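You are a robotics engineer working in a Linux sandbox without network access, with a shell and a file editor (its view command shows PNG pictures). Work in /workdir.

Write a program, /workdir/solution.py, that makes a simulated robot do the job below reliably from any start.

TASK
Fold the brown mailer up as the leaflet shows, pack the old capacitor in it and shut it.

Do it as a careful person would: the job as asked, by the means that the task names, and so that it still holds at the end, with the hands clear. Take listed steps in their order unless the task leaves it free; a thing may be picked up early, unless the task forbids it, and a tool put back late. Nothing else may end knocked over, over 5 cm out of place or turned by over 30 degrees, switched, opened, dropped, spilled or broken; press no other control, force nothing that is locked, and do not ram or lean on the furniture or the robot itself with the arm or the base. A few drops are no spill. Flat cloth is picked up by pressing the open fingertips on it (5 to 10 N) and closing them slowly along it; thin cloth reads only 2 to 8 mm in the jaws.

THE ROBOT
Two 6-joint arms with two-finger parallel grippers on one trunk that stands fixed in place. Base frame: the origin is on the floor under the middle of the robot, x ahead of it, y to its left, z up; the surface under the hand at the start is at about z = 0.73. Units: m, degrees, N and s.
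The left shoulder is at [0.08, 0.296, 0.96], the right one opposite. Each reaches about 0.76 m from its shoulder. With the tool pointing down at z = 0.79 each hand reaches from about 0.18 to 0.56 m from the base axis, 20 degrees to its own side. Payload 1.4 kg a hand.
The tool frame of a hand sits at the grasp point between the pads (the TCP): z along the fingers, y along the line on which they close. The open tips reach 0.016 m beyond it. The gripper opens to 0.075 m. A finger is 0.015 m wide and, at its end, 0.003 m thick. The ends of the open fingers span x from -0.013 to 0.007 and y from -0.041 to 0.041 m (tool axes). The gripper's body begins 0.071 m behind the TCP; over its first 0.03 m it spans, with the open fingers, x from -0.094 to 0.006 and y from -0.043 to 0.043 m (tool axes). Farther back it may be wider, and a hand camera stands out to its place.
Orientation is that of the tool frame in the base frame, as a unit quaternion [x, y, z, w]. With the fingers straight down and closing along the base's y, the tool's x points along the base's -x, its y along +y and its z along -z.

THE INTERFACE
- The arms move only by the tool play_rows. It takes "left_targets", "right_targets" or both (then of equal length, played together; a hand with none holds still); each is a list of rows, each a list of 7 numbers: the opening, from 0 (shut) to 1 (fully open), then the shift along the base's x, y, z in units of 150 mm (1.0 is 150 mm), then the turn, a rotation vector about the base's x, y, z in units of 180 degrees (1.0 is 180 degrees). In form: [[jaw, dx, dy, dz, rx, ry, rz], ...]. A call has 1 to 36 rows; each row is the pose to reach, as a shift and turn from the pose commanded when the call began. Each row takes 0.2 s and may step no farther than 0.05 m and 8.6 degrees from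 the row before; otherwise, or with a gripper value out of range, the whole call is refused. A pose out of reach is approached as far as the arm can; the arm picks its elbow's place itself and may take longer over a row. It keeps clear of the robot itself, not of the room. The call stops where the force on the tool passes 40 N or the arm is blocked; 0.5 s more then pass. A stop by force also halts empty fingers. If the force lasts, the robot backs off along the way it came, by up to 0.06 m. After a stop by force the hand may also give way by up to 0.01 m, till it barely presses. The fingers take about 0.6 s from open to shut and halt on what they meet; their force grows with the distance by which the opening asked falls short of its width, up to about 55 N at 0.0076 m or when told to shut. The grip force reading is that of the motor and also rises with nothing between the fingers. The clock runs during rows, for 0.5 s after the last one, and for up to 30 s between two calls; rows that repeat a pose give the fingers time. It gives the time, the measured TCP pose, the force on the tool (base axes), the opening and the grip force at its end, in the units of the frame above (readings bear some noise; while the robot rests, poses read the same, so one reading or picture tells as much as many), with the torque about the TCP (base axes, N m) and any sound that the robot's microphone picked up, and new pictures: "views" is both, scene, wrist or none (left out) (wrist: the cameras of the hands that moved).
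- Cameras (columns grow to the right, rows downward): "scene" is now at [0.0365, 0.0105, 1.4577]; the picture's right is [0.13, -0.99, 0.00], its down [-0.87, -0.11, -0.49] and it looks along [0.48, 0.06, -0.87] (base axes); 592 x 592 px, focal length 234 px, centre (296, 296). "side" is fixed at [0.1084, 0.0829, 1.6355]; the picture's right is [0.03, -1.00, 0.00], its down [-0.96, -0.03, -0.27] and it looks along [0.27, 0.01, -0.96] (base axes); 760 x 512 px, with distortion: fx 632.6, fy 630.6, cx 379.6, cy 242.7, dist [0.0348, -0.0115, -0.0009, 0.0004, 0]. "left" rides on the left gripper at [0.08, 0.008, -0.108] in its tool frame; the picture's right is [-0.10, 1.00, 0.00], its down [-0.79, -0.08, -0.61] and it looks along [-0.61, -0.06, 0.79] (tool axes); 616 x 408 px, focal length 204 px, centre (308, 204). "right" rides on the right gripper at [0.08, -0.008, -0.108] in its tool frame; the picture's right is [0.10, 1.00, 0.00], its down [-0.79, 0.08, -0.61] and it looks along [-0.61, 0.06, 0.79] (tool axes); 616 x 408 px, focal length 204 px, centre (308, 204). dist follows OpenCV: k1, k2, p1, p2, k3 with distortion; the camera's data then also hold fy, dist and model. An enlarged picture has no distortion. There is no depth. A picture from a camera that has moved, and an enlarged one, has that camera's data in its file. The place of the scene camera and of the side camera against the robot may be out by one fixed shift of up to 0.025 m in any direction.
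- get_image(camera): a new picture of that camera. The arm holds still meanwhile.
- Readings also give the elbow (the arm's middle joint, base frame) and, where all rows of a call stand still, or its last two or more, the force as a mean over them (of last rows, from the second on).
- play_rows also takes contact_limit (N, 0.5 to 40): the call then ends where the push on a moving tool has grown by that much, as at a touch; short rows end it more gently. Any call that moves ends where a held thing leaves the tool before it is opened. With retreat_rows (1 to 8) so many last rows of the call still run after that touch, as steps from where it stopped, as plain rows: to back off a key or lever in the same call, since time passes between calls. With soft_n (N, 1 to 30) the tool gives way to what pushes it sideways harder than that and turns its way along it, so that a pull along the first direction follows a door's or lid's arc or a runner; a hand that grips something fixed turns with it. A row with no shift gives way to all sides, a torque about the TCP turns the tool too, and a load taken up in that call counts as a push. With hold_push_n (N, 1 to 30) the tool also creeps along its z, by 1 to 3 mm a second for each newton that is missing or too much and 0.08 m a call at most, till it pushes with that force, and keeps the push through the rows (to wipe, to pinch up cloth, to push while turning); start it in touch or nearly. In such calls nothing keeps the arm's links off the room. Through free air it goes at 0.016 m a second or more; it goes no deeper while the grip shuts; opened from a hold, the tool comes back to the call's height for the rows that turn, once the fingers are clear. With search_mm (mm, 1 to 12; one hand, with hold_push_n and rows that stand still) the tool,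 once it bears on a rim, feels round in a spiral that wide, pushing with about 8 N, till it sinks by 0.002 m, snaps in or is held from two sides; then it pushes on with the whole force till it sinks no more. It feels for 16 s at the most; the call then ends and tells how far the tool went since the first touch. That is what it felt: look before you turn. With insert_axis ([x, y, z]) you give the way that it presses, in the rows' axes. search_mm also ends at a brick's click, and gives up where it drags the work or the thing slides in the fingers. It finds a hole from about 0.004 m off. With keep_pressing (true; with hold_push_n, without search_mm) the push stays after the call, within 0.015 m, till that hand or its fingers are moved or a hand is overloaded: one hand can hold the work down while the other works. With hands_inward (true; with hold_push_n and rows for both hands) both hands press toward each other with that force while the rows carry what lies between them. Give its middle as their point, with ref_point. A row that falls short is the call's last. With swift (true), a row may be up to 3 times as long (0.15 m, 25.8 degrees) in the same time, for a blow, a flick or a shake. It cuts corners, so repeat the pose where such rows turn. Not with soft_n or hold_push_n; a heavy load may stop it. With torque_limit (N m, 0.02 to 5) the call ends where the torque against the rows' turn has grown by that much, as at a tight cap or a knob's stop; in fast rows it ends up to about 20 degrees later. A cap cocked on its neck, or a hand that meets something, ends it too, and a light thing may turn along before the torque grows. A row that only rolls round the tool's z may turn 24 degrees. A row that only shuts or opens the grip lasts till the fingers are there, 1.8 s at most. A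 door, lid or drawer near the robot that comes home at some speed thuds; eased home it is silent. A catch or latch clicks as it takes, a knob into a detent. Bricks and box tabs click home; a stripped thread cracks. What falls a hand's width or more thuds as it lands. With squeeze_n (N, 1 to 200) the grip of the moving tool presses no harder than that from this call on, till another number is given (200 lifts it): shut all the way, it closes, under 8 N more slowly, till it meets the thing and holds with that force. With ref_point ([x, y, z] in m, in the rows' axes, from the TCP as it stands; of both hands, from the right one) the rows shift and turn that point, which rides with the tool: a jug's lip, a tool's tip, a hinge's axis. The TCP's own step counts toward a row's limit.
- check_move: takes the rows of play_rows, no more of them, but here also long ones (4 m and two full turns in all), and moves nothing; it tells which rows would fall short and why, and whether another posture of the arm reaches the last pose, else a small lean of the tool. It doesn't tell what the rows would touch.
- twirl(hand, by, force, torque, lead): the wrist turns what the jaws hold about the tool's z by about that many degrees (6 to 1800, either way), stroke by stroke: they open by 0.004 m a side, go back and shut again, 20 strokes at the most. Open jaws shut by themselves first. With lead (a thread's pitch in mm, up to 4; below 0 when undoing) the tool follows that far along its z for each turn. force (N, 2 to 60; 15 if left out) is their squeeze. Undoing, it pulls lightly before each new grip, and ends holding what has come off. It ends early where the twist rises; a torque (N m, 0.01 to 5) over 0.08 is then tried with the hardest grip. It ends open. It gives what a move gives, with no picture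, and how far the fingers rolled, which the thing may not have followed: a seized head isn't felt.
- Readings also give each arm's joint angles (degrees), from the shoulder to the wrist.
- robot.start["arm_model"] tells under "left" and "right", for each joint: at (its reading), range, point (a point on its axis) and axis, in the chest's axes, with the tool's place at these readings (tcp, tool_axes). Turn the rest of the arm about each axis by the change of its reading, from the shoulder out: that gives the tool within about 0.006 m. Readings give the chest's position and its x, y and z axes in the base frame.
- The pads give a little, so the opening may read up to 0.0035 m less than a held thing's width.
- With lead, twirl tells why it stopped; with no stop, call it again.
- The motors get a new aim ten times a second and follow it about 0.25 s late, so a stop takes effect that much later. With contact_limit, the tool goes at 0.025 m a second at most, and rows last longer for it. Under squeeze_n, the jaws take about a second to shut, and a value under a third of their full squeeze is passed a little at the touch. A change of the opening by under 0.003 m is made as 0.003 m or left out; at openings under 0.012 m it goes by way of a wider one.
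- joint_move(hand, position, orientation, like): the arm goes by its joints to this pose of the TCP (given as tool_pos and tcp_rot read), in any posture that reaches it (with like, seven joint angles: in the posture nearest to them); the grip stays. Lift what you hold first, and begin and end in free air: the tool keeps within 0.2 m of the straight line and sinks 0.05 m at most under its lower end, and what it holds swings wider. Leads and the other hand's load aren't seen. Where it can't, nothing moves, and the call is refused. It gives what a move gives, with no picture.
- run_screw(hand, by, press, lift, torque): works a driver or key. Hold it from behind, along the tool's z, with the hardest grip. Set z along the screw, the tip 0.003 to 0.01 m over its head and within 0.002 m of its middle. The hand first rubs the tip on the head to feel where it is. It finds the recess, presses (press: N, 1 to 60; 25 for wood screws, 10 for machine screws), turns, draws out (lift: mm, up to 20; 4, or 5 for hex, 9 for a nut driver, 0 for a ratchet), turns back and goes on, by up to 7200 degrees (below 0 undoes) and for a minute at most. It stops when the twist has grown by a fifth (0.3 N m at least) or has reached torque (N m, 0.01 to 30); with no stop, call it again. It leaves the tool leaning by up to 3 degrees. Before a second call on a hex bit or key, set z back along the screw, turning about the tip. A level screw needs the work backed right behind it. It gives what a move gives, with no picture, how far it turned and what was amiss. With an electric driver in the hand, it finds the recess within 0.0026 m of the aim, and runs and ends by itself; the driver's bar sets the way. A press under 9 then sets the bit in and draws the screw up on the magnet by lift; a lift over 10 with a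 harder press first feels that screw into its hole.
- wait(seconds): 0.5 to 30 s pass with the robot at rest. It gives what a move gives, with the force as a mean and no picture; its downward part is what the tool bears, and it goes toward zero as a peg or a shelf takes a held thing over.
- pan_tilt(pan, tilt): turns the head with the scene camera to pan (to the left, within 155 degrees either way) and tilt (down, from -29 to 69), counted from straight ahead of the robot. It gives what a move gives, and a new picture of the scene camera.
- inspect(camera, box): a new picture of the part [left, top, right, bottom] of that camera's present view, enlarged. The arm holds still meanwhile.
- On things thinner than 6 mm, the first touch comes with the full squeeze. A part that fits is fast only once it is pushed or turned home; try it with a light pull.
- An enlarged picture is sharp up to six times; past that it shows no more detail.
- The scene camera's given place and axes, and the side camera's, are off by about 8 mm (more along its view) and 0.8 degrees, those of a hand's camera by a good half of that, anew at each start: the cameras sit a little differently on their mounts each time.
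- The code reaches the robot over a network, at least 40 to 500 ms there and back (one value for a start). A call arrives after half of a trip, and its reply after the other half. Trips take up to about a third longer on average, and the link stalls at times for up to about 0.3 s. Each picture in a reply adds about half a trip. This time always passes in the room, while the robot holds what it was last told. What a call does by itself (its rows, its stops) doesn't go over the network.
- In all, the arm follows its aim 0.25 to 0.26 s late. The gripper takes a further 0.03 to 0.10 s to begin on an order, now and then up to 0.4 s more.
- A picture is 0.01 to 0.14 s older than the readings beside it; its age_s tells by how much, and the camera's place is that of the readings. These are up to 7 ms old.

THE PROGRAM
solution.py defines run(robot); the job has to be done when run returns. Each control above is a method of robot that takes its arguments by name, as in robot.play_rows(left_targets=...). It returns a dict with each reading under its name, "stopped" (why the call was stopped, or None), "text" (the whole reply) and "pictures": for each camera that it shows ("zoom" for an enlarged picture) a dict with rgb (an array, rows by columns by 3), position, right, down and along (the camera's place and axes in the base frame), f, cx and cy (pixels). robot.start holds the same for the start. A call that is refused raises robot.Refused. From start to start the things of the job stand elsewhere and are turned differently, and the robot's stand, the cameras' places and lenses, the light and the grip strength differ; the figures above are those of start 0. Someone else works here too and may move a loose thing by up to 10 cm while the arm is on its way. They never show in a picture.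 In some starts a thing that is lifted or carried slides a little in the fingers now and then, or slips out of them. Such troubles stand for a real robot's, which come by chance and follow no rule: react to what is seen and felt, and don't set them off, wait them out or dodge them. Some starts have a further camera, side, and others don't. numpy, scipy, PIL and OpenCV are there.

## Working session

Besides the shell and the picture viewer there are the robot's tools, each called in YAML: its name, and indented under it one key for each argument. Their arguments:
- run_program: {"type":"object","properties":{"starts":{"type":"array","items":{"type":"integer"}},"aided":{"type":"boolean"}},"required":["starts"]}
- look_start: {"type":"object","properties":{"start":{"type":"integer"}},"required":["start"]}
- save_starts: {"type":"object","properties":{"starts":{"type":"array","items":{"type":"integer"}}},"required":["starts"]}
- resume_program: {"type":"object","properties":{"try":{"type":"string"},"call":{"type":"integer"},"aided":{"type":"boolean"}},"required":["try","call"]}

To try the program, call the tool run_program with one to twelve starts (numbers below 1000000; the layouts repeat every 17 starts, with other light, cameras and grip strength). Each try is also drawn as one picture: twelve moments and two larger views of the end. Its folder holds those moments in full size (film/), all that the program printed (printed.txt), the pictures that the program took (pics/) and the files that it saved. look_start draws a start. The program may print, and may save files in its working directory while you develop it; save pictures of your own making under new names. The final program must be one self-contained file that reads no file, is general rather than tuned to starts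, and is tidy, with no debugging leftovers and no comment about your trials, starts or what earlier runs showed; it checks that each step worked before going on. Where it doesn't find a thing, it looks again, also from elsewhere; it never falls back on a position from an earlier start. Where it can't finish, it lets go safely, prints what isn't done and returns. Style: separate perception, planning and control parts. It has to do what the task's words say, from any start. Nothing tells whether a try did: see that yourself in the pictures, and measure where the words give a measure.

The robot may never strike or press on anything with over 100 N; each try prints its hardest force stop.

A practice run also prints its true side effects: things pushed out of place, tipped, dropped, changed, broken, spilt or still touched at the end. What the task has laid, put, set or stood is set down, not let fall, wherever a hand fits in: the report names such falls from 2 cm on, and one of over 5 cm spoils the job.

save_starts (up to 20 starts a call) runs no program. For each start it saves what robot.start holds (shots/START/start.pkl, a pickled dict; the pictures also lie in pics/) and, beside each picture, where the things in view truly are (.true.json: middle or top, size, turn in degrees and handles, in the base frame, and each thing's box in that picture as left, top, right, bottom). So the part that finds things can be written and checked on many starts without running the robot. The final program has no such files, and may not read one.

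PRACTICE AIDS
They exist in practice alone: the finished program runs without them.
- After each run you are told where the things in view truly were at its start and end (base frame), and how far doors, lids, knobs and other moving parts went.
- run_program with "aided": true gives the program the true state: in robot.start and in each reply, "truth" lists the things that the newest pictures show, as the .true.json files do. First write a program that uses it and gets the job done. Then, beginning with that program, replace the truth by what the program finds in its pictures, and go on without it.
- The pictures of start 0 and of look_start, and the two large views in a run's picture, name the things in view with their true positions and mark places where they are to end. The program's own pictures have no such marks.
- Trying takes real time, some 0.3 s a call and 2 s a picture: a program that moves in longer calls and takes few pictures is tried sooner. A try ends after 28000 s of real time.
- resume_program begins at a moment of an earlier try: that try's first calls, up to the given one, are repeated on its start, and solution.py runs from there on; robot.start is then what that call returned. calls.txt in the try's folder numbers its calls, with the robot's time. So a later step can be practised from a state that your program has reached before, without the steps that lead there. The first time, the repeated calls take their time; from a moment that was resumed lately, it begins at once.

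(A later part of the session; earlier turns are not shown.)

```bash
cd /workdir && cat dev/core.py dev/box.py
```

```text
import re, time, pickle
import numpy as np, cv2
from scipy.spatial.transform import Rotation
np.set_printoptions(precision=3, suppress=True, linewidth=200)
HANDS = ('left', 'right')
X, Y, UP = np.eye(3)
DOWN = np.diag([-1., 1, -1])
OPEN = 75.
def vec(*a): return np.array(a, float)
def sind(a): return np.sin(np.radians(a))
def cosd(a): return np.cos(np.radians(a))
def norm(v): return float(np.linalg.norm(v))
def spin(a, t):
    x, y, z = a; c, s = np.cos(t), np.sin(t); C = 1 - c
    return np.array([[c+x*x*C, x*y*C-z*s, x*z*C+y*s], [x*y*C+z*s, c+y*y*C, y*z*C-x*s], [x*z*C-y*s, y*z*C+x*s, c+z*z*C]])
def expm(v):
    t = norm(v); return np.eye(3) if t < 1e-12 else spin(np.asarray(v) / t, t)
def logm(R):
    v = vec(R[2, 1]-R[1, 2], R[0, 2]-R[2, 0], R[1, 0]-R[0, 1]) / 2; s = norm(v); c = (np.trace(R) - 1) / 2
    if s < 1e-4 and c < 0: return Rotation.from_matrix(R).as_rotvec()
    return v if s < 1e-9 else v / s * np.arctan2(s, c)
def Rx(d): return spin(X, np.radians(d))
def Ry(d): return spin(Y, np.radians(d))
def Rz(d): return spin(UP, np.radians(d))
def cross(a, b):
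    return np.stack([a[..., 1]*b[..., 2]-a[..., 2]*b[..., 1], a[..., 2]*b[..., 0]-a[..., 0]*b[..., 2], a[..., 0]*b[..., 1]-a[..., 1]*b[..., 0]], -1)
def project(c, P):
    d = np.asarray(P, float) - np.asarray(c['position']) * 1000; z = d @ c['along']
    return np.stack([d @ c['right'] / z * c['f'] + c['cx'], d @ c['down'] / z * c['f'] + c['cy']], -1)
def fmt(v, n=0): return ','.join(f'{x + 0:.{n}f}'.replace('-0', '0') if abs(x) < .5 and n == 0 else f'{x:.{n}f}' for x in v)
class Failed(Exception): pass
class Chain:
    USED = [0, 1, 3, 4, 5, 6]
    def __init__(s, start, h):
        m = start['arm_model'][h]; U = s.USED
        o = vec(0, 0, round(start['chest position'][2], 3))
        s.at = np.radians(m['at'])[U]; s.lim = np.radians(m['range'])[U]
        s.pt = (np.array(m['point'])[U] + o) * 1000; s.ax = np.array(m['axis'])[U]; s.ax /= np.linalg.norm(s.ax, axis=1)[:, None]
        s.tcp = (np.array(m['tcp']) + o) * 1000
        u, _, vt = np.linalg.svd(np.array(m['tool_axes']).T); s.R = u @ vt
    def links(s, q):
        R = np.eye(3); t = np.zeros(3); P = []; A = []
        for i in range(6):
            P.append(R @ s.pt[i] + t); A.append(R @ s.ax[i])
            Ri = spin(s.ax[i], q[i] - s.at[i]); t = t + R @ (s.pt[i] - Ri @ s.pt[i]); R = R @ Ri
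        return R @ s.tcp + t, R @ s.R, np.array(P), np.array(A)
    def fk(s, q): return s.links(q)[:2]
    def fk_many(s, Q):
        R = np.eye(3); t = np.zeros((3, 1))
        for i in range(6):
            Ri = Rotation.from_rotvec((Q[:, i:i + 1] - s.at[i]) * s.ax[i]).as_matrix(); t = t + R @ (s.pt[i] - Ri @ s.pt[i])[..., None]; R = R @ Ri
        return R @ s.tcp + t[..., 0], R @ s.R
    def ik(s, p, R, q, it=40, clip=True):
        q = np.array(q, float)
        for _ in range(it):
            p1, R1, P, A = s.links(q); e = np.r_[p - p1, 200 * logm(R @ R1.T)]
            if norm(e) < 0.02: break
            J = np.vstack([cross(A, p1 - P).T, 200 * A.T])
            d = np.linalg.solve(J.T @ J + 10 * np.eye(6), J.T @ e)
            q = q + d * min(1, 0.5 / np.abs(d).max())
            if clip: q = np.clip(q, s.lim[:, 0], s.lim[:, 1])
        return q, norm(e)
class Key:
    """p: where the tool point `at` (x, side, z) is to be; side -1/+1 is a finger's inner face, 0 the middle"""
    def __init__(s, p=None, R=None, w=None, F=None, at=None, M=None, bite=0.):
        s.p = None if p is None else np.asarray(p, float); s.R = R; s.w = w; s.F = None if F is None else np.asarray(F, float); s.at = at
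        s.M = None if M is None else np.asarray(M, float); s.bite = bite
    def offset(s, at=None):
        x, side, z = at or s.at; return vec(x, side * s.w / 2, z)
    def tcp(s): return s.p - s.R @ s.offset()
    def point(s, at): return s.tcp() + s.R @ s.offset(at)
TIP = (0, 0, 16)
ZERO = np.zeros(3)
def fill(start, keys, step=25, turn=6):
    out = []; a = start
    for k in keys:
        at = k.at or a.at; p0 = a.point(at)
        b = Key(p0 if k.p is None else k.p, a.R if k.R is None else k.R, a.w if k.w is None else k.w, a.F if k.F is None else k.F, at, a.M if k.M is None else k.M, k.bite)
        v = logm(b.R @ a.R.T)
        n = int(np.ceil(max(1, norm(b.p - p0) / step, np.degrees(norm(v)) / turn, norm(b.F - a.F) / 4, abs(b.w - a.w) / (step * 2)) - 1e-6))
        for t in np.arange(1, n + 1) / n:
            out.append(Key(p0 + (b.p - p0) * t, expm(v * t) @ a.R, a.w + (b.w - a.w) * t, a.F + (b.F - a.F) * t, at, a.M + (b.M - a.M) * t, b.bite))
        a = b
    return out
class Arm:
    KP = vec(80, 80, 80, 10, 10, 10); FLEX = np.radians([.08, .08, .08, .65, .65, .65]); BIAS = np.radians([0, -.12, 0, 0, 0, 0])
    def __init__(s, start, h):
        s.h = h; s.K = Chain(start, h); s.off = np.zeros(6); s.read(start); s.jaw = min(OPEN, s.opening); s.resync()
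    def read(s, r):
        h = s.h
        s.q = s.K.ik(np.array(r[h + '_tool_pos']) * 1000, Rotation.from_quat(r[h + '_tcp_rot']).as_matrix(), np.radians(r[h + '_joint angles'])[Chain.USED], it=3, clip=False)[0]
        s.opening = r[h + '_opening'] * 1000
    def resync(s):
        s.qc = s.q.copy(); s.goal = s.q + s.off; s.slip = np.zeros(6); p, R = s.K.fk(s.goal); s.key = Key(p, R, s.jaw, ZERO, (0, 0, 0), ZERO)
    def inward(s, p):
        d = (s.K.pt[0] - p) * vec(1, 1, 0); return .7 * (d / norm(d) + UP)
    def torque(s): return s.KP * (s.qc - s.q - s.BIAS)
    def joints(s): return s.q + s.off - s.FLEX * s.torque()
    def now(s):
        p, R = s.K.fk(s.joints()); return Key(p, R, s.opening, ZERO, (0, 0, 0), ZERO)
    def band(s, p):
        return np.radians([.3, .6 + 3e-3 * (np.hypot(*(p - s.K.pt[0])[:2]) - 330), .55, .45, .5, .5])
    def force(s, at=TIP):
        p, R, P, A = s.K.links(s.joints()); wt = 1 / (s.band(p) * s.KP)
        return np.linalg.lstsq(cross(A, s.now().point(at) - P) / 1000 * wt[:, None], s.torque() * wt, rcond=None)[0]
    def commands(s, rows):
        out = []; q = s.goal; slip = s.slip
        for k in rows:
            q1, e = s.K.ik(k.tcp(), k.R, q, clip=False)
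            dq = q1 - q; slip = slip + (np.sign(dq) - slip) * np.minimum(1, abs(dq) / np.radians(0.15)); q = q1
            p, R, P, A = s.K.links(q); tau = (cross(A, k.p - P) @ k.F + (0 if k.M is None else A @ k.M)) / 1000
            qc = q - s.off + s.BIAS + s.band(p) * slip + tau * (1 / s.KP + s.FLEX)
            if e > 1 or (qc < s.K.lim[:, 0]).any() or (qc > s.K.lim[:, 1]).any(): raise Failed(f'{s.h} hand cannot reach {k.p.round()} e={e:.0f} {np.degrees(qc).round()}')
            out.append((qc, q, slip, k))
        return out
class Frame:
    def __init__(s, t=ZERO, yaw=0.): s.t = np.asarray(t, float); s.yaw = yaw; s.R = Rz(yaw)
    def out(s, p): return s.t + np.asarray(p, float) @ s.R.T
    def into(s, p): return (np.asarray(p, float) - s.t) @ s.R
    def inverse(s): return Frame(s.into(ZERO), -s.yaw)
    def key(s, k):
        f = lambda v: None if v is None else s.R @ v
        return Key(None if k.p is None else s.out(k.p), f(k.R), k.w, f(k.F), k.at, f(k.M), k.bite)
class Bot:
    def __init__(s, robot):
        s.r = robot; s.last = dict(robot.start); s.A = {h: Arm(robot.start, h) for h in HANDS}; s.f = Frame(); s.T = {}; s.pics = {}; s.note(robot.start)
    def note(s, r):
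        s.last = {**s.last, **r}; s.pics.update(r.get('pictures') or {})
        if 'left_joint angles' in r:
            for a in s.A.values(): a.read(r)
        for t in r.get('truth', []): s.T[t['name'].replace('brown mailer', '').strip()] = t
        return r
    def jm(s, h, p, R):
        a = s.A[h]; q, e = a.K.ik(np.asarray(p, float), R, a.goal); pc, Rc = a.K.fk(q - a.off)
        s.note(s.r.joint_move(hand=h, position=(pc / 1000).tolist(), orientation=Rotation.from_matrix(Rc).as_quat().tolist()))
        a.qc = q - a.off; a.goal = q; a.slip = np.zeros(6); a.key = Key(p, R, a.jaw, ZERO, (0, 0, 0), ZERO)
    def send(s, C, **kw):
        n = max(map(len, C.values())); todo = [{h: v[min(i, len(v) - 1)] for h, v in C.items()} for i in range(n)]
        while todo:
            # split steps that the robot would refuse
            prev = {h: s.A[h].qc for h in C}; batch = []
            while todo and len(batch) < 36:
                row = todo[0]; big = 0
                for h in C:
                    (p0, R0), (p1, R1) = s.A[h].K.fk(prev[h]), s.A[h].K.fk(row[h][0])
                    big = max(big, norm(p1 - p0) / 48, np.degrees(norm(logm(R1 @ R0.T))) / 8.3)
                if big > 1: row = {h: (prev[h] + (row[h][0] - prev[h]) / np.ceil(big * 1.1),) + row[h][1:] for h in C}
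                else: todo.pop(0)
                batch.append(row); prev = {h: row[h][0] for h in C}
            args = {}
            for h in C:
                a = s.A[h]; p0, R0 = a.K.fk(a.qc); args[h + '_targets'] = rows = []
                for row in batch:
                    p, R = a.K.fk(row[h][0]); k = row[h][3]
                    rows.append([float(np.clip((k.w - k.bite) / OPEN, 0, 1))] + np.r_[(p - p0) / 150, logm(R @ R0.T) / np.pi].tolist())
            r = s.note(s.r.play_rows(**args, **kw))
            extra = [l for l in r['text'].split('\n') if l and not l.startswith(('stops so', 'left_', 'right_', 'chest', 'head', 'time', 'left joints', 'right joints'))]
            if 'click' in r['text']: print('  CLICK')
            if extra: print('  NOTE', [e[:70] for e in extra])
            if globals().get('WATCH'): s.show('      .', quiet=True)
            done = len(batch)
            if r['stopped']:
                m = re.search(r'row (\d+)', r['stopped']); done = int(m.group(1)) if m else done
            for h in C:
                a = s.A[h]; a.qc, a.goal, a.slip, a.key = batch[done - 1][h]; a.jaw = a.key.w
            if r['stopped']:
                if 'left the tool' in r['stopped']:
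                    for h in C: s.A[h].qc = s.A[h].q.copy()
                    todo = batch[done - 1:] + todo; continue
                for h in C: s.A[h].resync()
                raise Failed(r['stopped'])
            if any('out of reach' in l or 'would meet' in l for l in extra): raise Failed('short')
        return r
    def settle(s, h, tol=1.2, tries=2, gain=.9):
        """make up for what the arm falls short of its last key"""
        a = s.A[h]
        for _ in range(tries):
            if norm(a.now().point(a.key.at) - a.key.p) < tol: break
            step = gain * (a.goal - a.joints()); s.send({h: [(a.qc + step, a.goal, a.slip, a.key)] * 2})
    def plan(s, h, keys, step=25, turn=6): return s.A[h].commands(fill(s.A[h].key, [s.f.key(k) for k in keys], step, turn))
    def go(s, h, *keys, step=25, turn=6, **kw): return s.send({h: s.plan(h, keys, step, turn)}, **kw)
    def go2(s, plans, step=25, turn=6, **kw): return s.send({h: s.plan(h, k, step, turn) for h, k in plans.items()}, **kw)
    def tip(s, h, at=TIP): return s.f.into(s.A[h].now().point(at))
    def axes(s, h): return s.f.R.T @ s.A[h].now().R
    def ang(s, *names): return [s.T[n]['now'] if n in s.T else None for n in names]
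    def true_frame(s):
        """floor pose from the truth's hinge pivots"""
        t = s.T['']; c = np.array(t['centre']) * 1000; return Frame(vec(c[0], c[1], 730), t['yaw'])
    def show(s, tag, h=None, quiet=False):
        o = tag
        if h:
            a = s.A[h]; p = s.tip(h, a.key.at); o += f' p {fmt(p)} e {fmt(p - s.f.into(a.key.p))} F {fmt(s.f.R.T @ a.force(a.key.at))}' + (f' w {a.opening:.0f}' if a.opening > .6 else '')
        now = {n: t['now'] for n, t in sorted(s.T.items()) if 'now' in t}; was = s.__dict__.setdefault('shown', {})
        o += ' | ' + ' '.join(f"{''.join(w[0] for w in n.split())}={a:.0f}" for n, a in now.items() if abs(a - was.get(n, 0)) > 1.5)
        was.update({n: a for n, a in now.items() if abs(a - was.get(n, 0)) > 1.5})
        t = s.T['']; d = s.f.into(np.array(t['centre']) * 1000); dy = (t['yaw'] - s.f.yaw + 180) % 360 - 180
        if norm(d[:2]) > 1.5 or abs(dy) > 1.2 or t['tilt'] > 1: o += f" box {d[0]:.0f},{d[1]:.0f},{d[2]:.0f} y{dy:.0f} t{t['tilt']}"
        if not quiet or '=' in o: print(o + f" @{s.last['time_s']:.0f}")
    def look(s, size=150, c=(0, 0, 30), cam='scene'):
        pic = s.pics[cam]; u = project(pic, s.f.out(c)); w = size * pic['f'] / 750
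        return s.note(s.r.inspect(camera=cam, box=[int(u[0] - w), int(u[1] - w), int(u[0] + w), int(u[1] + w)]))
def grip(head, lean=0., beta=0., flip=1):
    """jaws close along `head`; lean>0: the hand's top goes toward `head`; beta tilts it along the hinge"""
    return Rz(head) @ Ry(lean) @ Rx(beta) @ DOWN @ Rz(90 * flip)
def setup(robot, home=True):
    B = Bot(robot); B.A['left'].off = np.radians([-0.07, 0.64, -0.34, 0.25, 0.56, -0.46]); B.A['right'].off = np.radians([-0.33, -1.03, 2.23, -3.0, -0.2, 3.0])
    for a in B.A.values(): a.resync()
    B.f = Frame([408, -46, 730], -96.2)
    if home: B.jm('left', vec(330, 200, 920), DOWN); B.jm('right', vec(330, -280, 920), DOWN)
    return B
TABLE = 730.
def mirrored(half): return half + [(-x, y) for x, y in half[::-1]]
def panel_table():
    """name -> (parent, point on the crease, direction from the crease into the panel, outline), all on the flat blank"""
    T = {'floor': (None, None, None, mirrored([(93.3, -54), (93.3, 54)])),
         'front': ('floor', (0, -54), (0, -1), mirrored([(0.1, -95), (5.5, -96.3), (9.3, -100), (10.6, -105.2), (90, -105.2), (90, -54)])),
         'back': ('floor', (0, 54), (0, 1), mirrored([(90, 54), (90, 105)])),
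         'lid': ('back', (0, 105), (0, 1), mirrored([(82.5, 105), (82.5, 209.8)])),
         'tuck': ('lid', (0, 209.8), (0, 1), mirrored([(78, 209.8), (78, 233), (76.3, 241.4), (71.6, 248.6), (64.4, 253.3), (56, 255)]))}
    ear = [(90, 57.5), (136, 57.5), (140, 62), (140, 88), (115.5, 102.3), (90, 103.5)]
    for s in (1, -1):
        for name, parent, x, pts in (
                ('front ear', 'front', 90, [(x, -y) for x, y in ear[::-1]]), ('back ear', 'back', 90, ear),
                ('outer', 'floor', 93.3, [(93.3, -55.5), (144.3, -55.5), (144.3, 55.5), (93.3, 55.5)]),
                ('top', ('outer', s), 144.3, [(144.3, -52), (151.2, -52), (151.2, 52), (144.3, 52)]),
                ('inner', ('top', s), 151.2, [(151.2, -52), (201, -49), (201, -38), (204, -37), (204, -20), (201, -19), (201, 19), (204, 20), (204, 37), (201, 38), (201, 49), (151.2, 52)]),
                ('wing', 'lid', 81.7, [(81.7, 108), (92, 110), (103, 119.5), (115, 135), (124.5, 152), (124.5, 188), (81.7, 203)])):
            T[name, s] = (parent, (s * x, 0), (s, 0), [(s * a, b) for a, b in pts][::s])
    return T
PANELS = panel_table()
CREASES = [n for n in PANELS if n != 'floor']
def placements(angles):
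    """name -> (R, t) that takes a flat-blank point (z = 0 at mid-thickness) into the box frame"""
    out = {}
    for name, (parent, at, way, _) in PANELS.items():
        if parent is None: out[name] = (np.eye(3), vec(0, 0, 1.5)); continue
        R, t = out[parent]; c = vec(*at, 0); Q = spin(vec(way[1], -way[0], 0), np.radians(angles.get(name, 0)))
        out[name] = (R @ Q, t + R @ (c - Q @ c))
    return out
def panel_cloud(outline, step=7):
    P = np.array(outline, float); pts = []
    for a, b in zip(P, np.roll(P, -1, 0)):
        n = int(np.ceil(norm(b - a) / step)); pts += [a + (b - a) * k / n for k in range(n)]
    lo, hi = P.min(0), P.max(0)
    pts += [(x, y) for x in np.arange(lo[0] + 6, hi[0], 12) for y in np.arange(lo[1] + 6, hi[1], 12) if cv2.pointPolygonTest(P.astype('f4'), (x, y), False) > 0]
    return np.c_[np.array(pts), np.zeros(len(pts))]
CLOUDS = {n: panel_cloud(v[3]) for n, v in PANELS.items()}
def box_cloud(angles, names=None):
    return np.vstack([CLOUDS[n] @ R.T + t for n, (R, t) in placements(angles).items() if names is None or n in names])
def hand_gap(P, w, tip=-100.):
    """rough distance from points in the tool frame to the hand; fingers count only behind z = -tip"""
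    x, y, z = P[..., 0], abs(P[..., 1]), P[..., 2]; u = 16 - z
    thick = np.minimum(3 + np.maximum(0.13 * u, 3.5 + 0.43 * (u - 27)), 25)
    side = np.maximum(7 + 0.8 * u, 48 + 1.84 * (u - 51))
    finger = np.max([x - 6, (-x - side) * np.where(u > 51, .48, .78), -x - 94, w / 2 - y, y - w / 2 - thick, -u, u - 87, tip - u], 0)
    body = np.max([x - 6, -x - 94, y - 47, z + 71, -z - 103], 0)
    motor = np.maximum(np.hypot(x + 44, y) - 36, np.maximum(z + 100, -z - 200))
    stalk = np.max([x - 90, -x, y - 14, z + 103, -z - 130], 0)
    camera = np.sqrt((x - 86) ** 2 + y ** 2 + (z + 116) ** 2) - 26
    return np.min([finger, body, motor, stalk, camera], 0)
def hand_balls():
    """(x, y, z, radius) that cover the hand behind the fingers"""
    B = [(x, y, -86, 17) for x in (-80, -44, -8) for y in (-33, 0, 33)] + [(-44, 0, z, 36) for z in (-125, -165)] + [(x, 0, -116, 14) for x in (15, 40, 60)] + [(86, 0, -116, 24)]
    return np.array(B + [(-8, 0, -15, 14), (-20, 0, -42, 26), (-65, 0, -62, 22)], float)
BALLS = hand_balls()
class Reach:
    """closed-form kinematics for many poses at once"""
    def __init__(s, K):
        P, q = K.pt, K.at; s.base = P[0].copy(); s.base[2] = P[1][2]; s.lim = np.degrees(K.lim)
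        s.r0 = np.hypot(*(P[1] - P[0])[:2]); s.l1 = norm(P[2] - P[1]); s.l2 = norm(P[3] - P[2])
        W = P[4] + K.ax[4] * ((P[5] - P[4]) @ K.ax[4]); s.l3 = norm(W - P[3]); s.w = (W - K.tcp) @ K.R
        d = P[3] - P[2]; s.bend = q[1] + q[2] - np.arctan2(np.hypot(d[0], d[1]), d[2]); s.side = np.sign(K.ax[0][2])
    def solve(s, p, R):
        W = p + R @ s.w; d = W - s.base; q1 = np.arctan2(d[:, 1], d[:, 0]); o = 0 * q1
        r = np.stack([np.cos(q1), np.sin(q1), o], 1); t = np.stack([-np.sin(q1), np.cos(q1), o], 1); z = R[:, :, 2]
        phi = np.arctan2((z * r).sum(1), z[:, 2]) % (2 * np.pi); q5 = np.arccos(np.clip((z * t).sum(1), -1, 1))
        e = r * np.sin(phi)[:, None] + UP * np.cos(phi)[:, None]; x0 = r * np.cos(phi)[:, None] - UP * np.sin(phi)[:, None]
        q6 = np.arctan2((R[:, :, 0] * cross(z, x0)).sum(1), (R[:, :, 0] * x0).sum(1))
        J4 = W - s.l3 * e; a = ((J4 - s.base) * r).sum(1) - s.r0; b = J4[:, 2] - s.base[2]; D = np.hypot(a, b)
        g = np.arccos(np.clip((D ** 2 - s.l1 ** 2 - s.l2 ** 2) / (2 * s.l1 * s.l2), -1, 1))
        q2 = np.arctan2(a, b) - np.arctan2(s.l2 * np.sin(g), s.l1 + s.l2 * np.cos(g)); q3 = g + s.bend
        q = np.degrees(np.stack([s.side * q1, q2, q3, phi - q2 - q3, np.pi / 2 + s.side * (q5 - np.pi / 2), s.side * q6], 1))
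        margin = np.minimum(np.minimum(q - s.lim[:, 0], s.lim[:, 1] - q).min(1), (s.l1 + s.l2 - 12 - D) / 3)
        margin = np.minimum(margin, 68 - abs(q[:, 4] - 90))
        E = s.base + r * (s.r0 + s.l1 * np.sin(q2))[:, None] + UP * (s.l1 * np.cos(q2))[:, None]
        n = r * -np.cos(phi)[:, None] + UP * np.sin(phi)[:, None]
        arm = np.stack([E + (J4 - E) * k for k in (0, .25, .5, .75, 1)] + [W + 45 * n], 1)
        hand = p[:, None] + BALLS[:, :3] @ R.transpose(0, 2, 1)
        return q, margin, np.concatenate([hand, arm], 1)
    def jacobian(s, q, p, R, tip):
        """the tip's speed for each joint"""
        a = np.radians(q[:, 0]) * s.side; q2 = np.radians(q[:, 1:2]); phi = np.radians(q[:, 1:4].sum(1))[:, None]
        r = np.stack([np.cos(a), np.sin(a), 0 * a], 1); t = cross(UP, r); W = p + R @ s.w; S = s.base + s.r0 * r
        e = r * np.sin(phi) + UP * np.cos(phi); n = r * np.cos(phi) - UP * np.sin(phi)
        joints = [(s.base, s.side * UP), (S, t), (S + s.l1 * (r * np.sin(q2) + UP * np.cos(q2)), t), (W - s.l3 * e, t), (W, s.side * n), (W, s.side * R[:, :, 2])]
        return np.stack([cross(axis, tip - point) for point, axis in joints], 1)
RADII = np.r_[BALLS[:, 3], 50, 45, 45, 42, 42, 38]
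def poses(keys, frame):
    return frame.out(np.array([k.tcp() for k in keys])), frame.R @ np.array([k.R for k in keys])
def room_gap(C):
    """clearance of the arm's balls from the table and from the robot's own platform"""
    n = len(BALLS) - 3; table = (C[:, :n, 2] - RADII[:n]).min(1) - TABLE
    d = np.maximum(np.stack([C[..., 0] - 150, C[..., 2] - 895], -1), 0)
    return table, (np.linalg.norm(d, axis=-1) - RADII).min(1)
def arms_gap(A, B):
    return (np.linalg.norm(A[:, :, None] - B[:, None], axis=-1) - RADII[:, None] - RADII).min((1, 2))
```

```bash
cd /workdir && cat dev/plan.py dev/crease.py dev/push.py dev/acts.py
```

```text
def need(ok, what):
    if not ok: raise Failed(what)
def loaded(reach, keys, frame):
    """joint margin and arm balls for keys, with the command's lead under the key's force"""
    p, R = poses(keys, frame); q, m, C = reach.solve(p, R)
    F = np.array([ZERO if k.F is None else k.F for k in keys]) @ frame.R.T
    if F.any():
        J = reach.jacobian(q, p, R, frame.out(np.array([k.p for k in keys]))); lead = (J * F[:, None]).sum(2) / 1000 * (1 / Arm.KP + Arm.FLEX)
        qc = q + np.degrees(lead); m = np.minimum(m, np.minimum(qc - reach.lim[:, 0], reach.lim[:, 1] - qc).min(1) + 1)
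        m = np.min([m, (215 - np.linalg.norm((J * lead[..., None]).sum(1), axis=1)) / 4, (25 - np.degrees(abs(lead)).max(1)) * 2,
                    (q[:, 2] - np.degrees(reach.bend) - 25 - np.linalg.norm(F, axis=1)) / 2], 0)
    return q, m, C
def rate(B, h, keys, frame, cloud=None, tip=-100, other=None, verbose=False):
    """least margin along the keys (degrees, or mm scaled alike)"""
    q, m, C = loaded(B.A[h].reach, keys, frame); table, body = room_gap(C)
    S = dict(joint=m.min(), table=table.min(), body=(body.min() - 30) / 2)
    if min(S.values()) > -5 or verbose:
        if cloud is not None: S['box'] = min(hand_gap((cloud - k.tcp()) @ k.R, k.w, tip).min() for k in keys) * 1.5
        if other is not None: S['other'] = (arms_gap(C, other).min() - 20) / 2
        if len(B.things): S['things'] = (np.linalg.norm(C[:, :, None] - B.things[:, :3], axis=-1) - RADII[:, None] - B.things[:, 3]).min() / 2
    if verbose: print('   rate', h, {k: round(float(v)) for k, v in S.items()})
    return min(S.values())
REST = {h: Key(vec(300, s * 300, 960), DOWN, OPEN, ZERO, (0, 0, 0), ZERO) for h, s in (('left', 1), ('right', -1))}
def joint_line(K, way, step):
    """joint positions along a list of corners, at most about `step` degrees apart"""
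    Q = [way[0]]
    for a, b in zip(way, way[1:]):
        (p0, R0), (p1, R1) = K.fk(a), K.fk(b)
        n = int(max(np.degrees(abs(b - a)).max(), norm(p1 - p0) / 6, np.degrees(norm(logm(R1 @ R0.T)))) / step) + 1
        Q += [a + (b - a) * t for t in np.arange(1, n + 1) / n]
    return np.array(Q)
def arm_balls(a):
    p, R = a.K.fk(a.goal); return a.reach.solve(p[None], R[None])[2]
def clearances(B, h, Q, w, cloud):
    p, R = B.A[h].K.fk_many(Q); C = B.A[h].reach.solve(p, R)[2]; table, body = room_gap(C)
    gaps = [table, body - 22, p[:, 2] - 16 - w / 2 * abs(R[:, 2, 1]) - TABLE, arms_gap(C, arm_balls(B.A[HANDS[h == 'left']])) - 12,
            hand_gap((cloud - p[:, None]) @ R, w).min(1), (np.linalg.norm(C[:, -6:, None] - cloud[::5], axis=-1).min(2) - RADII[-6:]).min(1)]
    if len(B.things): gaps.append((np.linalg.norm(C[:, :, None] - B.things[:, :3], axis=-1) - RADII[:, None] - B.things[:, 3]).min((1, 2)))
    return np.min(gaps, 0)
def route(B, h, key):
    """rows that take a hand through free air to a key given in the base frame"""
    a = B.A[h]; cloud = B.f.out(box_cloud(B.angles))[::2]; w = max(a.key.w, key.w)
    def joints(p, R):
        q, m, _ = a.reach.solve(p[None], R[None]); return [np.radians(q[0])] if m[0] > -2 else None
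    def detours(p, R): return [[]] + [q for d in (60, 130) for v in (UP, -R[:, 2], a.inward(p)) if (q := joints(p + d * v, R))]
    end = joints(key.tcp(), key.R); need(end, f'the {h} hand cannot reach {key.p.round()}')
    ways = [[a.goal] + u + m + v + end for u in detours(*a.K.fk(a.goal)) for v in detours(key.tcp(), key.R) for m in ([], joints(REST[h].p, DOWN))]
    ways.sort(key=lambda way: abs(np.diff(way, axis=0)).max(1).sum() + .05 * len(way)); best = None
    for way in ways:
        Q = joint_line(a.K, way, 4); g = clearances(B, h, Q, w, cloud); n = np.arange(len(Q))
        lack = (np.minimum(25, np.minimum(g[0] + 3 * n, g[-1] + 3 * n[::-1])) - g).max()
        if best is None or lack < best[0] - 1: best = lack, way
        if lack < 2: break
    if best[0] > 10: print('  tight route', h, round(best[0]))
    p, R = a.K.fk_many(joint_line(a.K, best[1], 6)[1:])
    return [Key(Key(u, V, key.w, ZERO, (0, 0, 0)).point(key.at), V, key.w, ZERO, key.at, ZERO) for u, V in zip(p, R)]
def travel(B, h, key): B.send({h: B.A[h].commands(route(B, h, B.f.key(key)))})
def home(B, *hands):
    for h in hands or HANDS:
        if norm(B.A[h].key.tcp() - REST[h].p) > 5: B.send({h: B.A[h].commands(route(B, h, REST[h]))}); B.jm(h, REST[h].p, REST[h].R)
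NAMES = {'front': 'front wall', 'back': 'back wall', 'lid': 'lid', 'tuck': 'tuck flap'}
for s_, n_ in ((1, 'right'), (-1, 'left')):
    for a_, b_ in (('front ear', 'front ear'), ('back ear', 'back ear'), ('outer', 'outer wall'), ('top', 'wall top'), ('inner', 'inner wall'), ('wing', 'lid wing')): NAMES[a_, s_] = f'{n_} {b_}'
def sense(B, cams=()):
    """box frame and angles from the truth"""
    name = lambda t: t['name'].replace('brown mailer', '').strip()
    B.note(B.r.wait(seconds=0.5)); T = {name(t): t for t in B.last['truth']}
    for cam in cams or (('scene',) if len(T) < 17 else ()): B.note(B.r.get_image(camera=cam)); T.update({name(t): t for t in B.last['truth']})
    P = [(0, 0)]; Q = [T['']['centre'][:2]]
    for n, p in (('front wall', (0, -54)), ('back wall', (0, 54)), ('right outer wall', (93.3, 0)), ('left outer wall', (-93.3, 0))):
        if n in T: P.append(p); Q.append(T[n]['pivot'][:2])
    P = np.array(P, float); Q = np.array(Q) * 1000; p, q = P - P.mean(0), Q - Q.mean(0)
    yaw = np.degrees(np.arctan2((p[:, 0] * q[:, 1] - p[:, 1] * q[:, 0]).sum(), (p * q).sum()))
    B.f = Frame(vec(*(Q.mean(0) - Rz(yaw)[:2, :2] @ P.mean(0)), TABLE), yaw); old = getattr(B, 'angles', {})
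    B.angles = {k: T[n]['now'] if n in T else old.get(k, 0.) for k, n in NAMES.items()}
    if 'back wall' not in T and 'lid' in T: p = B.f.into(np.array(T['lid']['pivot']) * 1000); B.angles['back'] = np.degrees(np.arctan2(p[2] - 1.5, p[1] - 54))
    missing = [n for n in NAMES.values() if n not in T]
    if cams and missing: print('unseen', missing)
def setup(robot, keep=False):
    st = pickle.load(open('/workdir/shots/12/start.pkl', 'rb')) if 'arm_model' not in robot.start else robot.start
    robot.start['arm_model'] = st['arm_model']
    B = Bot(robot); B.A['left'].off = np.radians([-0.07, 0.64, -0.34, 0.25, 0.56, -0.46]); B.A['right'].off = np.radians([-0.33, -1.03, 2.23, -3.0, -0.2, 3.0])
    for a in B.A.values(): a.resync(); a.reach = Reach(a.K)
    B.things = np.zeros((0, 4))
    for h in () if keep else HANDS: B.jm(h, REST[h].p, REST[h].R)
    sense(B, ('left', 'right', 'scene')); return B
def adopt(B, h, key):
    a = B.A[h]; a.qc, a.goal, a.slip, a.key = a.commands([B.f.key(key)])[0]; a.jaw = a.key.w
def jaw_for(theta, lean, d, L):
    """opening at which the outer finger holds the flap at theta"""
    a = theta - lean
    if a <= 90: return L * cosd(a) + 1.5 * sind(a) + d * cosd(lean) - 3 * sind(lean)
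    return (d * sind(theta) - 1) / sind(a)
def sprung(theta): return max(0., .6 * (theta - 11))
class Flap:
    def __init__(s, creases, spots, head, L, press, squeeze): s.creases = creases; s.spots = [vec(*p, 0) for p in spots]; s.head = head; s.n = Rz(head) @ X; s.L = L; s.P = press; s.C = squeeze
    def angle(s, angles): return sum(angles[c] for c in s.creases)
FRONT = Flap(['front'], [(-45, -54), (45, -54)], 90, 51.2, 26, 17)
TUCK = Flap(['tuck'], [(-25, 209.8), (25, 209.8)], -90, 45.2, 25, 16)
INNER = {s: Flap([('top', s), ('inner', s)], [(s * 148, 0)], 90 + 90 * s, 53, 20, 12) for s in (1, -1)}
STEEP = 37
class Straddle:
    """the open jaws over a flap: the inner finger pins the blank, the outer one stands beyond the flap's edge"""
    TOP = 40; SIDE = .2
    def __init__(s, flap, h, e, beta, flip, th0, most=54):
        s.flap = flap; s.h = h; s.e = e; s.beta = beta; s.flip = flip; s.th0 = th0
        R = s.R(0); s.at = (0 if beta == 0 else 6 if R[2, 0] < 0 else -7, np.sign(R[:, 1] @ flap.n), 16)
        s.d = min(OPEN - flap.L * cosd(th0) - 4.5, most); s.p = e + s.d * flap.n + 3 * UP
        s.P = flap.P if th0 < STEEP else min(flap.P, 22)
    def R(s, lean): return grip(s.flap.head, lean, s.beta, s.flip)
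    def carried(s, lean): return lean + np.degrees(np.arcsin(min(1, sind(s.th0) + s.d * sind(lean) / s.flap.L)))
    def key(s, lean, theta=None, bite=0, w=None, up=0, F=1):
        return Key(s.p + up * UP, s.R(lean), w or min(OPEN, jaw_for(theta, lean, s.d, s.flap.L)), F * s.P * (s.flap.n * s.SIDE * (F == 1) - UP), s.at, bite=bite)
    def pinch(s, w=0., up=0., F=4): return Key(s.e + (3 + up) * UP, s.R(0), w, -F * UP, (s.at[0], 0, 16), ZERO)
    def outline(s): return [s.key(0, w=OPEN, up=80, F=0), s.key(-3, w=OPEN), s.key(s.TOP / 2, s.carried(s.TOP / 2)), s.key(s.TOP, s.carried(s.TOP))]
    def say(s, B, t):
        if not globals().get('LOUD'): return
        h = s.h; y = B.axes(h)[:, 1] * s.at[1]; p = B.tip(h, s.at)
        print(f'  {t}: w {B.A[h].opening:.1f} gf {B.last[h + "_grasp_force"]} F {norm(B.last[h + "_wrist_force"]):.0f} lean {-np.degrees(np.arcsin(y[2])):.1f} d {(p - s.e) @ s.flap.n:.1f}/{s.d:.0f} z {p[2]:.1f}', B.ang(*[NAMES[c] for c in s.flap.creases]))
    def land(s, B, lean, F):
        travel(B, s.h, s.key(lean, w=OPEN, up=80, F=0))
        B.go(s.h, *[s.key(lean, w=OPEN, up=u, F=0) for u in (s.flap.L * sind(s.th0) + 20, 6, 2, -2)], s.key(lean, w=OPEN, F=.1), s.key(lean, w=OPEN, F=F), step=10)
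    def stroke(s, B, goal=0):
        first = s.th0 < 15; l0 = -4 if first else 0; f = s.flap; h = s.h
        s.land(B, l0, 1)
        if s.th0 < STEEP:
            def held(l):
                k = s.key(l, s.carried(max(l, 0)), 14)
                if first: k.bite = k.w - f.L + 3
                return k
            C = f.C if first else f.C * .8
            B.go(h, *[held(l0)] * 5, squeeze_n=C); s.say(B, 'shut')
            B.go(h, *[held(l) for l in (l0 / 2, 0, 3, 6, 10, 14)])
            B.go(h, *[held(l) for l in (18, 22, 26)], squeeze_n=f.C * .7)
            t = s.carried(s.TOP); B.go(h, *[held(l) for l in np.linspace(30, s.TOP, 4)], squeeze_n=max(6, f.C * .42)); s.say(B, f'top {t:.0f}')
            back = [held(l) for l in np.linspace(s.TOP, s.TOP * .45, 6)]
        else:
            t = s.th0 + 50
            B.go(h, *[s.key(l, s.th0 + 50 * l / s.TOP) for l in np.linspace(0, s.TOP, 10)], squeeze_n=16); s.say(B, f'top {t:.0f} w {B.A[h].key.w:.1f}')
            t = max(t, goal); B.go(h, s.key(s.TOP, t), s.key(s.TOP, t), step=2); s.say(B, f'to {t} w {B.A[h].key.w:.1f}')
            back = [s.key(s.TOP * .6, w=OPEN)]
            if goal > 150: s.press(B); t = 161; back = []
        if back: B.go(h, *back, s.key(s.TOP * .3, w=OPEN), s.key(0, w=OPEN, F=0), step=3, turn=4); B.go(h, s.key(0, w=OPEN, up=80, F=0))
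        for c in f.creases: B.angles[c] = sprung(t / len(f.creases))
    def on_wall(s, theta, lean, force, w=8., r=43., gap=0.):
        """the outer fingertip on the flap's outside"""
        along = -s.flap.n * cosd(theta) + UP * sind(theta); normal = s.flap.n * sind(theta) + UP * cosd(theta)
        return Key(s.e + 1.5 * UP + r * along - (1.5 + gap) * normal, s.R(lean), w, force * normal, (s.at[0], -s.at[1], 16), ZERO)
    def press(s, B):
        for theta, lean, force, w in ((152, 32, 14, 18), (158, 22, 18, 8), (164, 18, 22, 8), (166, 18, 24, 8)):
            B.go(s.h, s.on_wall(theta, lean, force, w), step=6); B.show(f'   press {force}', s.h)
        B.go(s.h, s.on_wall(145, 18, 6), s.on_wall(120, 5, 3), s.on_wall(100, -10, 1), s.on_wall(90, -10, 0, gap=15), s.on_wall(90, -10, 0, gap=25, r=100), step=8)
    def grab(s, B):
        s.land(B, 0, .5); B.go(s.h, s.pinch(F=10), s.pinch(), step=3, squeeze_n=25); s.say(B, 'grab')
def straddles(flap, angles, most=54):
    return [Straddle(flap, h, e, beta, flip, flap.angle(angles), most) for h in HANDS for e in flap.spots for beta in range(-40, 41, 10) for flip in (1, -1)]
def standing(angles, flap):
    up = [n for n, (R, t) in placements(angles).items() if R[2, 2] < .99 and n not in flap.creases and PANELS[n][0] not in flap.creases]
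    return box_cloud(angles, up) if up else None
def best_stroke(B, flap, frame=None):
    cloud = standing(B.angles, flap)
    return max(((min(rate(B, k.h, k.outline(), frame or B.f, cloud), 12) - abs(k.beta) / 15, k) for k in straddles(flap, B.angles)), key=lambda o: o[0])
def stroke(B, flap, goal=0):
    sc, k = best_stroke(B, flap); print('stroke', flap.creases[0], f'{k.th0:.0f}->{goal}', k.h, k.e[:2], k.beta, k.flip, f'score {sc:.0f}')
    clear_for(B, k.h); k.stroke(B, goal); sense(B); B.show('rest')
def clear_for(B, h): home(B, HANDS[h == 'left'])
def between(a, b, turn, t):
    """frames from a to b; the yaw changes by turn"""
    return Frame(a.t + (b.t - a.t) * t, a.yaw + turn * t)
def carry_keys(key, a, b, turn):
    n = int(max(abs(turn) / 5, norm(b.t - a.t) / 20)) + 1
    return [between(a, b, turn, t).key(key) for t in np.arange(n + 1) / n]
def wrap(a): return (a + 180) % 360 - 180
def best_carry(B, goal, flap):
    turn = wrap(goal.yaw - B.f.yaw); cloud = standing(B.angles, flap); out = []
    for k in straddles(flap, {**B.angles, flap.creases[0]: max(STEEP, flap.angle(B.angles)), **{c: 0 for c in flap.creases[1:]}}, 37):
        ends = [k.key(0, w=OPEN, up=80, F=0), k.key(0, w=OPEN, F=.5)]; sc = rate(B, k.h, ends, B.f, cloud)
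        if sc > -5: sc = min(sc, rate(B, k.h, carry_keys(k.pinch(), B.f, goal, turn)[::3] + [goal.key(k.pinch(60, u, 0)) for u in (0, 80)], Frame()))
        out.append((min(sc, 12) - abs(k.beta) / 15, k))
    return max(out, key=lambda o: o[0])
def carry(B, goal):
    out = []
    for flap in (FRONT, INNER[1], INNER[-1]):
        sc = best_carry(B, goal, flap)[0]
        if flap.angle(B.angles) < STEEP: sc = min(sc, best_stroke(B, flap)[0]) - 2
        out.append((sc + 3 * (flap is FRONT and B.angles['front'] > 70), flap))
    flap = max(out, key=lambda o: o[0])[1]
    for _ in range(4):
        if flap.angle(B.angles) < STEEP: stroke(B, flap)
    sc, k = best_carry(B, goal, flap); h = k.h; print('carry', flap.creases[0], h, k.e[:2], k.beta, k.flip, f'score {sc:.0f}')
    clear_for(B, h); k.grab(B); need(B.A[h].opening < 8, 'grab')
    B.send({h: B.A[h].commands(carry_keys(k.pinch(), B.f, goal, wrap(goal.yaw - B.f.yaw)))}); B.f = goal
    B.go(h, k.pinch(OPEN), k.pinch(OPEN, 0, 0), step=5); B.go(h, k.pinch(OPEN, 80, 0)); sense(B); B.show(f'carried {(B.f.t - goal.t).round()} {wrap(B.f.yaw - goal.yaw):.0f}')
def aim(cam, lx, ly):
    """hand pointing down, its camera toward azimuth cam, its top leaning by (lx, ly) degrees"""
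    return expm(np.radians([-ly, lx, 0])) @ Rz(cam + 180) @ DOWN
def finger_points():
    """edges of the two shut fingers, from the middle of the tip"""
    u = np.arange(0, 60, 1.5); thick = 3 + np.maximum(0.13 * u, 3.5 + 0.43 * (u - 27))
    return np.vstack([np.c_[x + 0 * u, side * thick, -u] for x in (6, -7 - 0.8 * u) for side in (1, -1)])
FINGERS = finger_points()
OUTLINES = {n: np.array(v[3], 'f4') for n, v in PANELS.items()}
def inside(name, P):
    A = OUTLINES[name]; D = np.roll(A, -1, 0) - A; px, py = P[:, :1], P[:, 1:2]
    crossing = (A[:, 1] > py) != (A[:, 1] + D[:, 1] > py)
    return (crossing & (px < A[:, 0] + (py - A[:, 1]) * D[:, 0] / np.where(D[:, 1] == 0, 1, D[:, 1]))).sum(1) % 2 == 1
def touch(angles, name, spot, R, force=0., gap=0., face=1):
    """key at which the shut fingers touch the outside (face -1: the inside) of a panel, their tip over a spot of the flat blank"""
    Q, t = placements(angles)[name]; P = FINGERS @ (Q.T @ R).T + vec(*spot, 0)
    depth = (face * P[inside(name, P), 2]).max() + 1.5 + gap
    return Key(t + Q @ vec(*spot, -face * depth), R, 0., face * force * Q[:, 2], TIP, ZERO)
def blend(knots, t, s=1):
    """aim() between knots (t, cam, lx, ly); s = -1 mirrors it"""
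    K = np.array(knots, float); cam, lx, ly = [np.interp(t, K[:, 0], K[:, i]) for i in (1, 2, 3)]
    return aim(90 + s * (cam - 90), s * lx, ly)
def lifted(key, by, along=None):
    """the key without force, drawn back along the fingers or another way"""
    return Key(key.p + by * (-key.R[:, 2] if along is None else along), key.R, key.w, ZERO, key.at, ZERO)
def press_key(spot, R, force):
    """shut fingers pressing on a level spot"""
    return Key(vec(*spot) - UP * (FINGERS @ R.T)[:, 2].min(), R, 0., -force * UP, TIP, ZERO)
def cap_key(c, yaw, beta, flip, w, up=0., z=22.): return Key(vec(*c[:2], TABLE + z + up), grip(yaw + 90, 0, beta, flip), w, ZERO, (0, 0, 0), ZERO)
def park(B, goal, yaw):
    t = B.T['old capacitor']; c = np.array(t['centre']) * 1000; f = B.f; h = 'right'; out = []
    for beta in range(-40, 41, 10):
        for flip in (1, -1):
            for y1 in (yaw, yaw + 180):
                keys = [cap_key(p, y, beta, flip, OPEN, u) for p, y in ((c, t['yaw']), (goal, y1)) for u in (0, 70)]
                out.append((min(rate(B, h, keys, Frame()), 12) - abs(beta) / 15 - abs(wrap(y1 - t['yaw'])) / 100, beta, flip, y1))
    sc, beta, flip, y1 = max(out); print('park score', round(sc), beta, flip)
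    K = lambda p, y, w, u: f.inverse().key(cap_key(p, y, beta, flip, w, u))
    travel(B, h, K(c, t['yaw'], OPEN, 70)); B.go(h, K(c, t['yaw'], OPEN, 0), step=15); B.go(h, K(c, t['yaw'], 0, 0), squeeze_n=30)
    B.go(h, K(c, t['yaw'], 0, 40)); print('held', B.A[h].opening, B.A[h].force().round(1))
    B.go(h, K(goal, y1, 0, 40), K(goal, y1, 0, 10), K(goal, y1, 0, -2), K(goal, y1, 0, -2), K(goal, y1, OPEN, 0), K(goal, y1, OPEN, 0), K(goal, y1, OPEN, 70)); B.f = f; home(B, h)
def pack(B):
    t = B.T['old capacitor']; c = np.array(t['centre']) * 1000; f = B.f; h = 'right'; out = []; goal = f.out(vec(0, -6, 0)); cloud = f.out(box_cloud(B.angles))
    for beta in range(-40, 41, 10):
        for flip in (1, -1):
            for y1 in (f.yaw, f.yaw + 180):
                keys = [cap_key(p, y, beta, flip, 64, u) for p, y in ((c, t['yaw']), (goal, y1)) for u in (3, 75)]
                out.append((min(rate(B, h, keys, Frame(), cloud), 12) - abs(beta) / 15 - abs(wrap(y1 - t['yaw'])) / 100, beta, flip, y1))
    sc, beta, flip, y1 = max(out); print('pack score', round(sc), beta, flip)
    def K(p, y, w, u, F=0):
        k = cap_key(p, y, beta, flip, w, u); k.F = F * UP; return f.inverse().key(k)
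    travel(B, h, K(c, t['yaw'], OPEN, 70)); B.go(h, K(c, t['yaw'], OPEN, 0), step=15); B.go(h, K(c, t['yaw'], 0, 0), squeeze_n=30)
    B.go(h, K(c, t['yaw'], 0, 75, 3)); print('held', B.A[h].opening, B.A[h].force().round(1))
    front = f.out(vec(60, -25, 0)); B.go(h, K(front, y1, 0, 75, 3), K(goal, y1, 0, 70, 3)); B.settle(h); B.show('over', h)
    B.go(h, K(goal, y1, 0, 12, 3), K(goal, y1, 0, 2, 2), K(goal, y1, 0, 1, -1), step=10); B.show('down', h)
    B.go(h, K(goal, y1, 64, 3), K(goal, y1, 64, 3), K(goal, y1, 64, 3), K(goal, y1, 64, 75), step=15); home(B, h); sense(B); B.show('packed')
    t = B.T['old capacitor']; print('cap', fmt(B.f.into(np.array(t['centre']) * 1000)), wrap(t['yaw'] - B.f.yaw))
```

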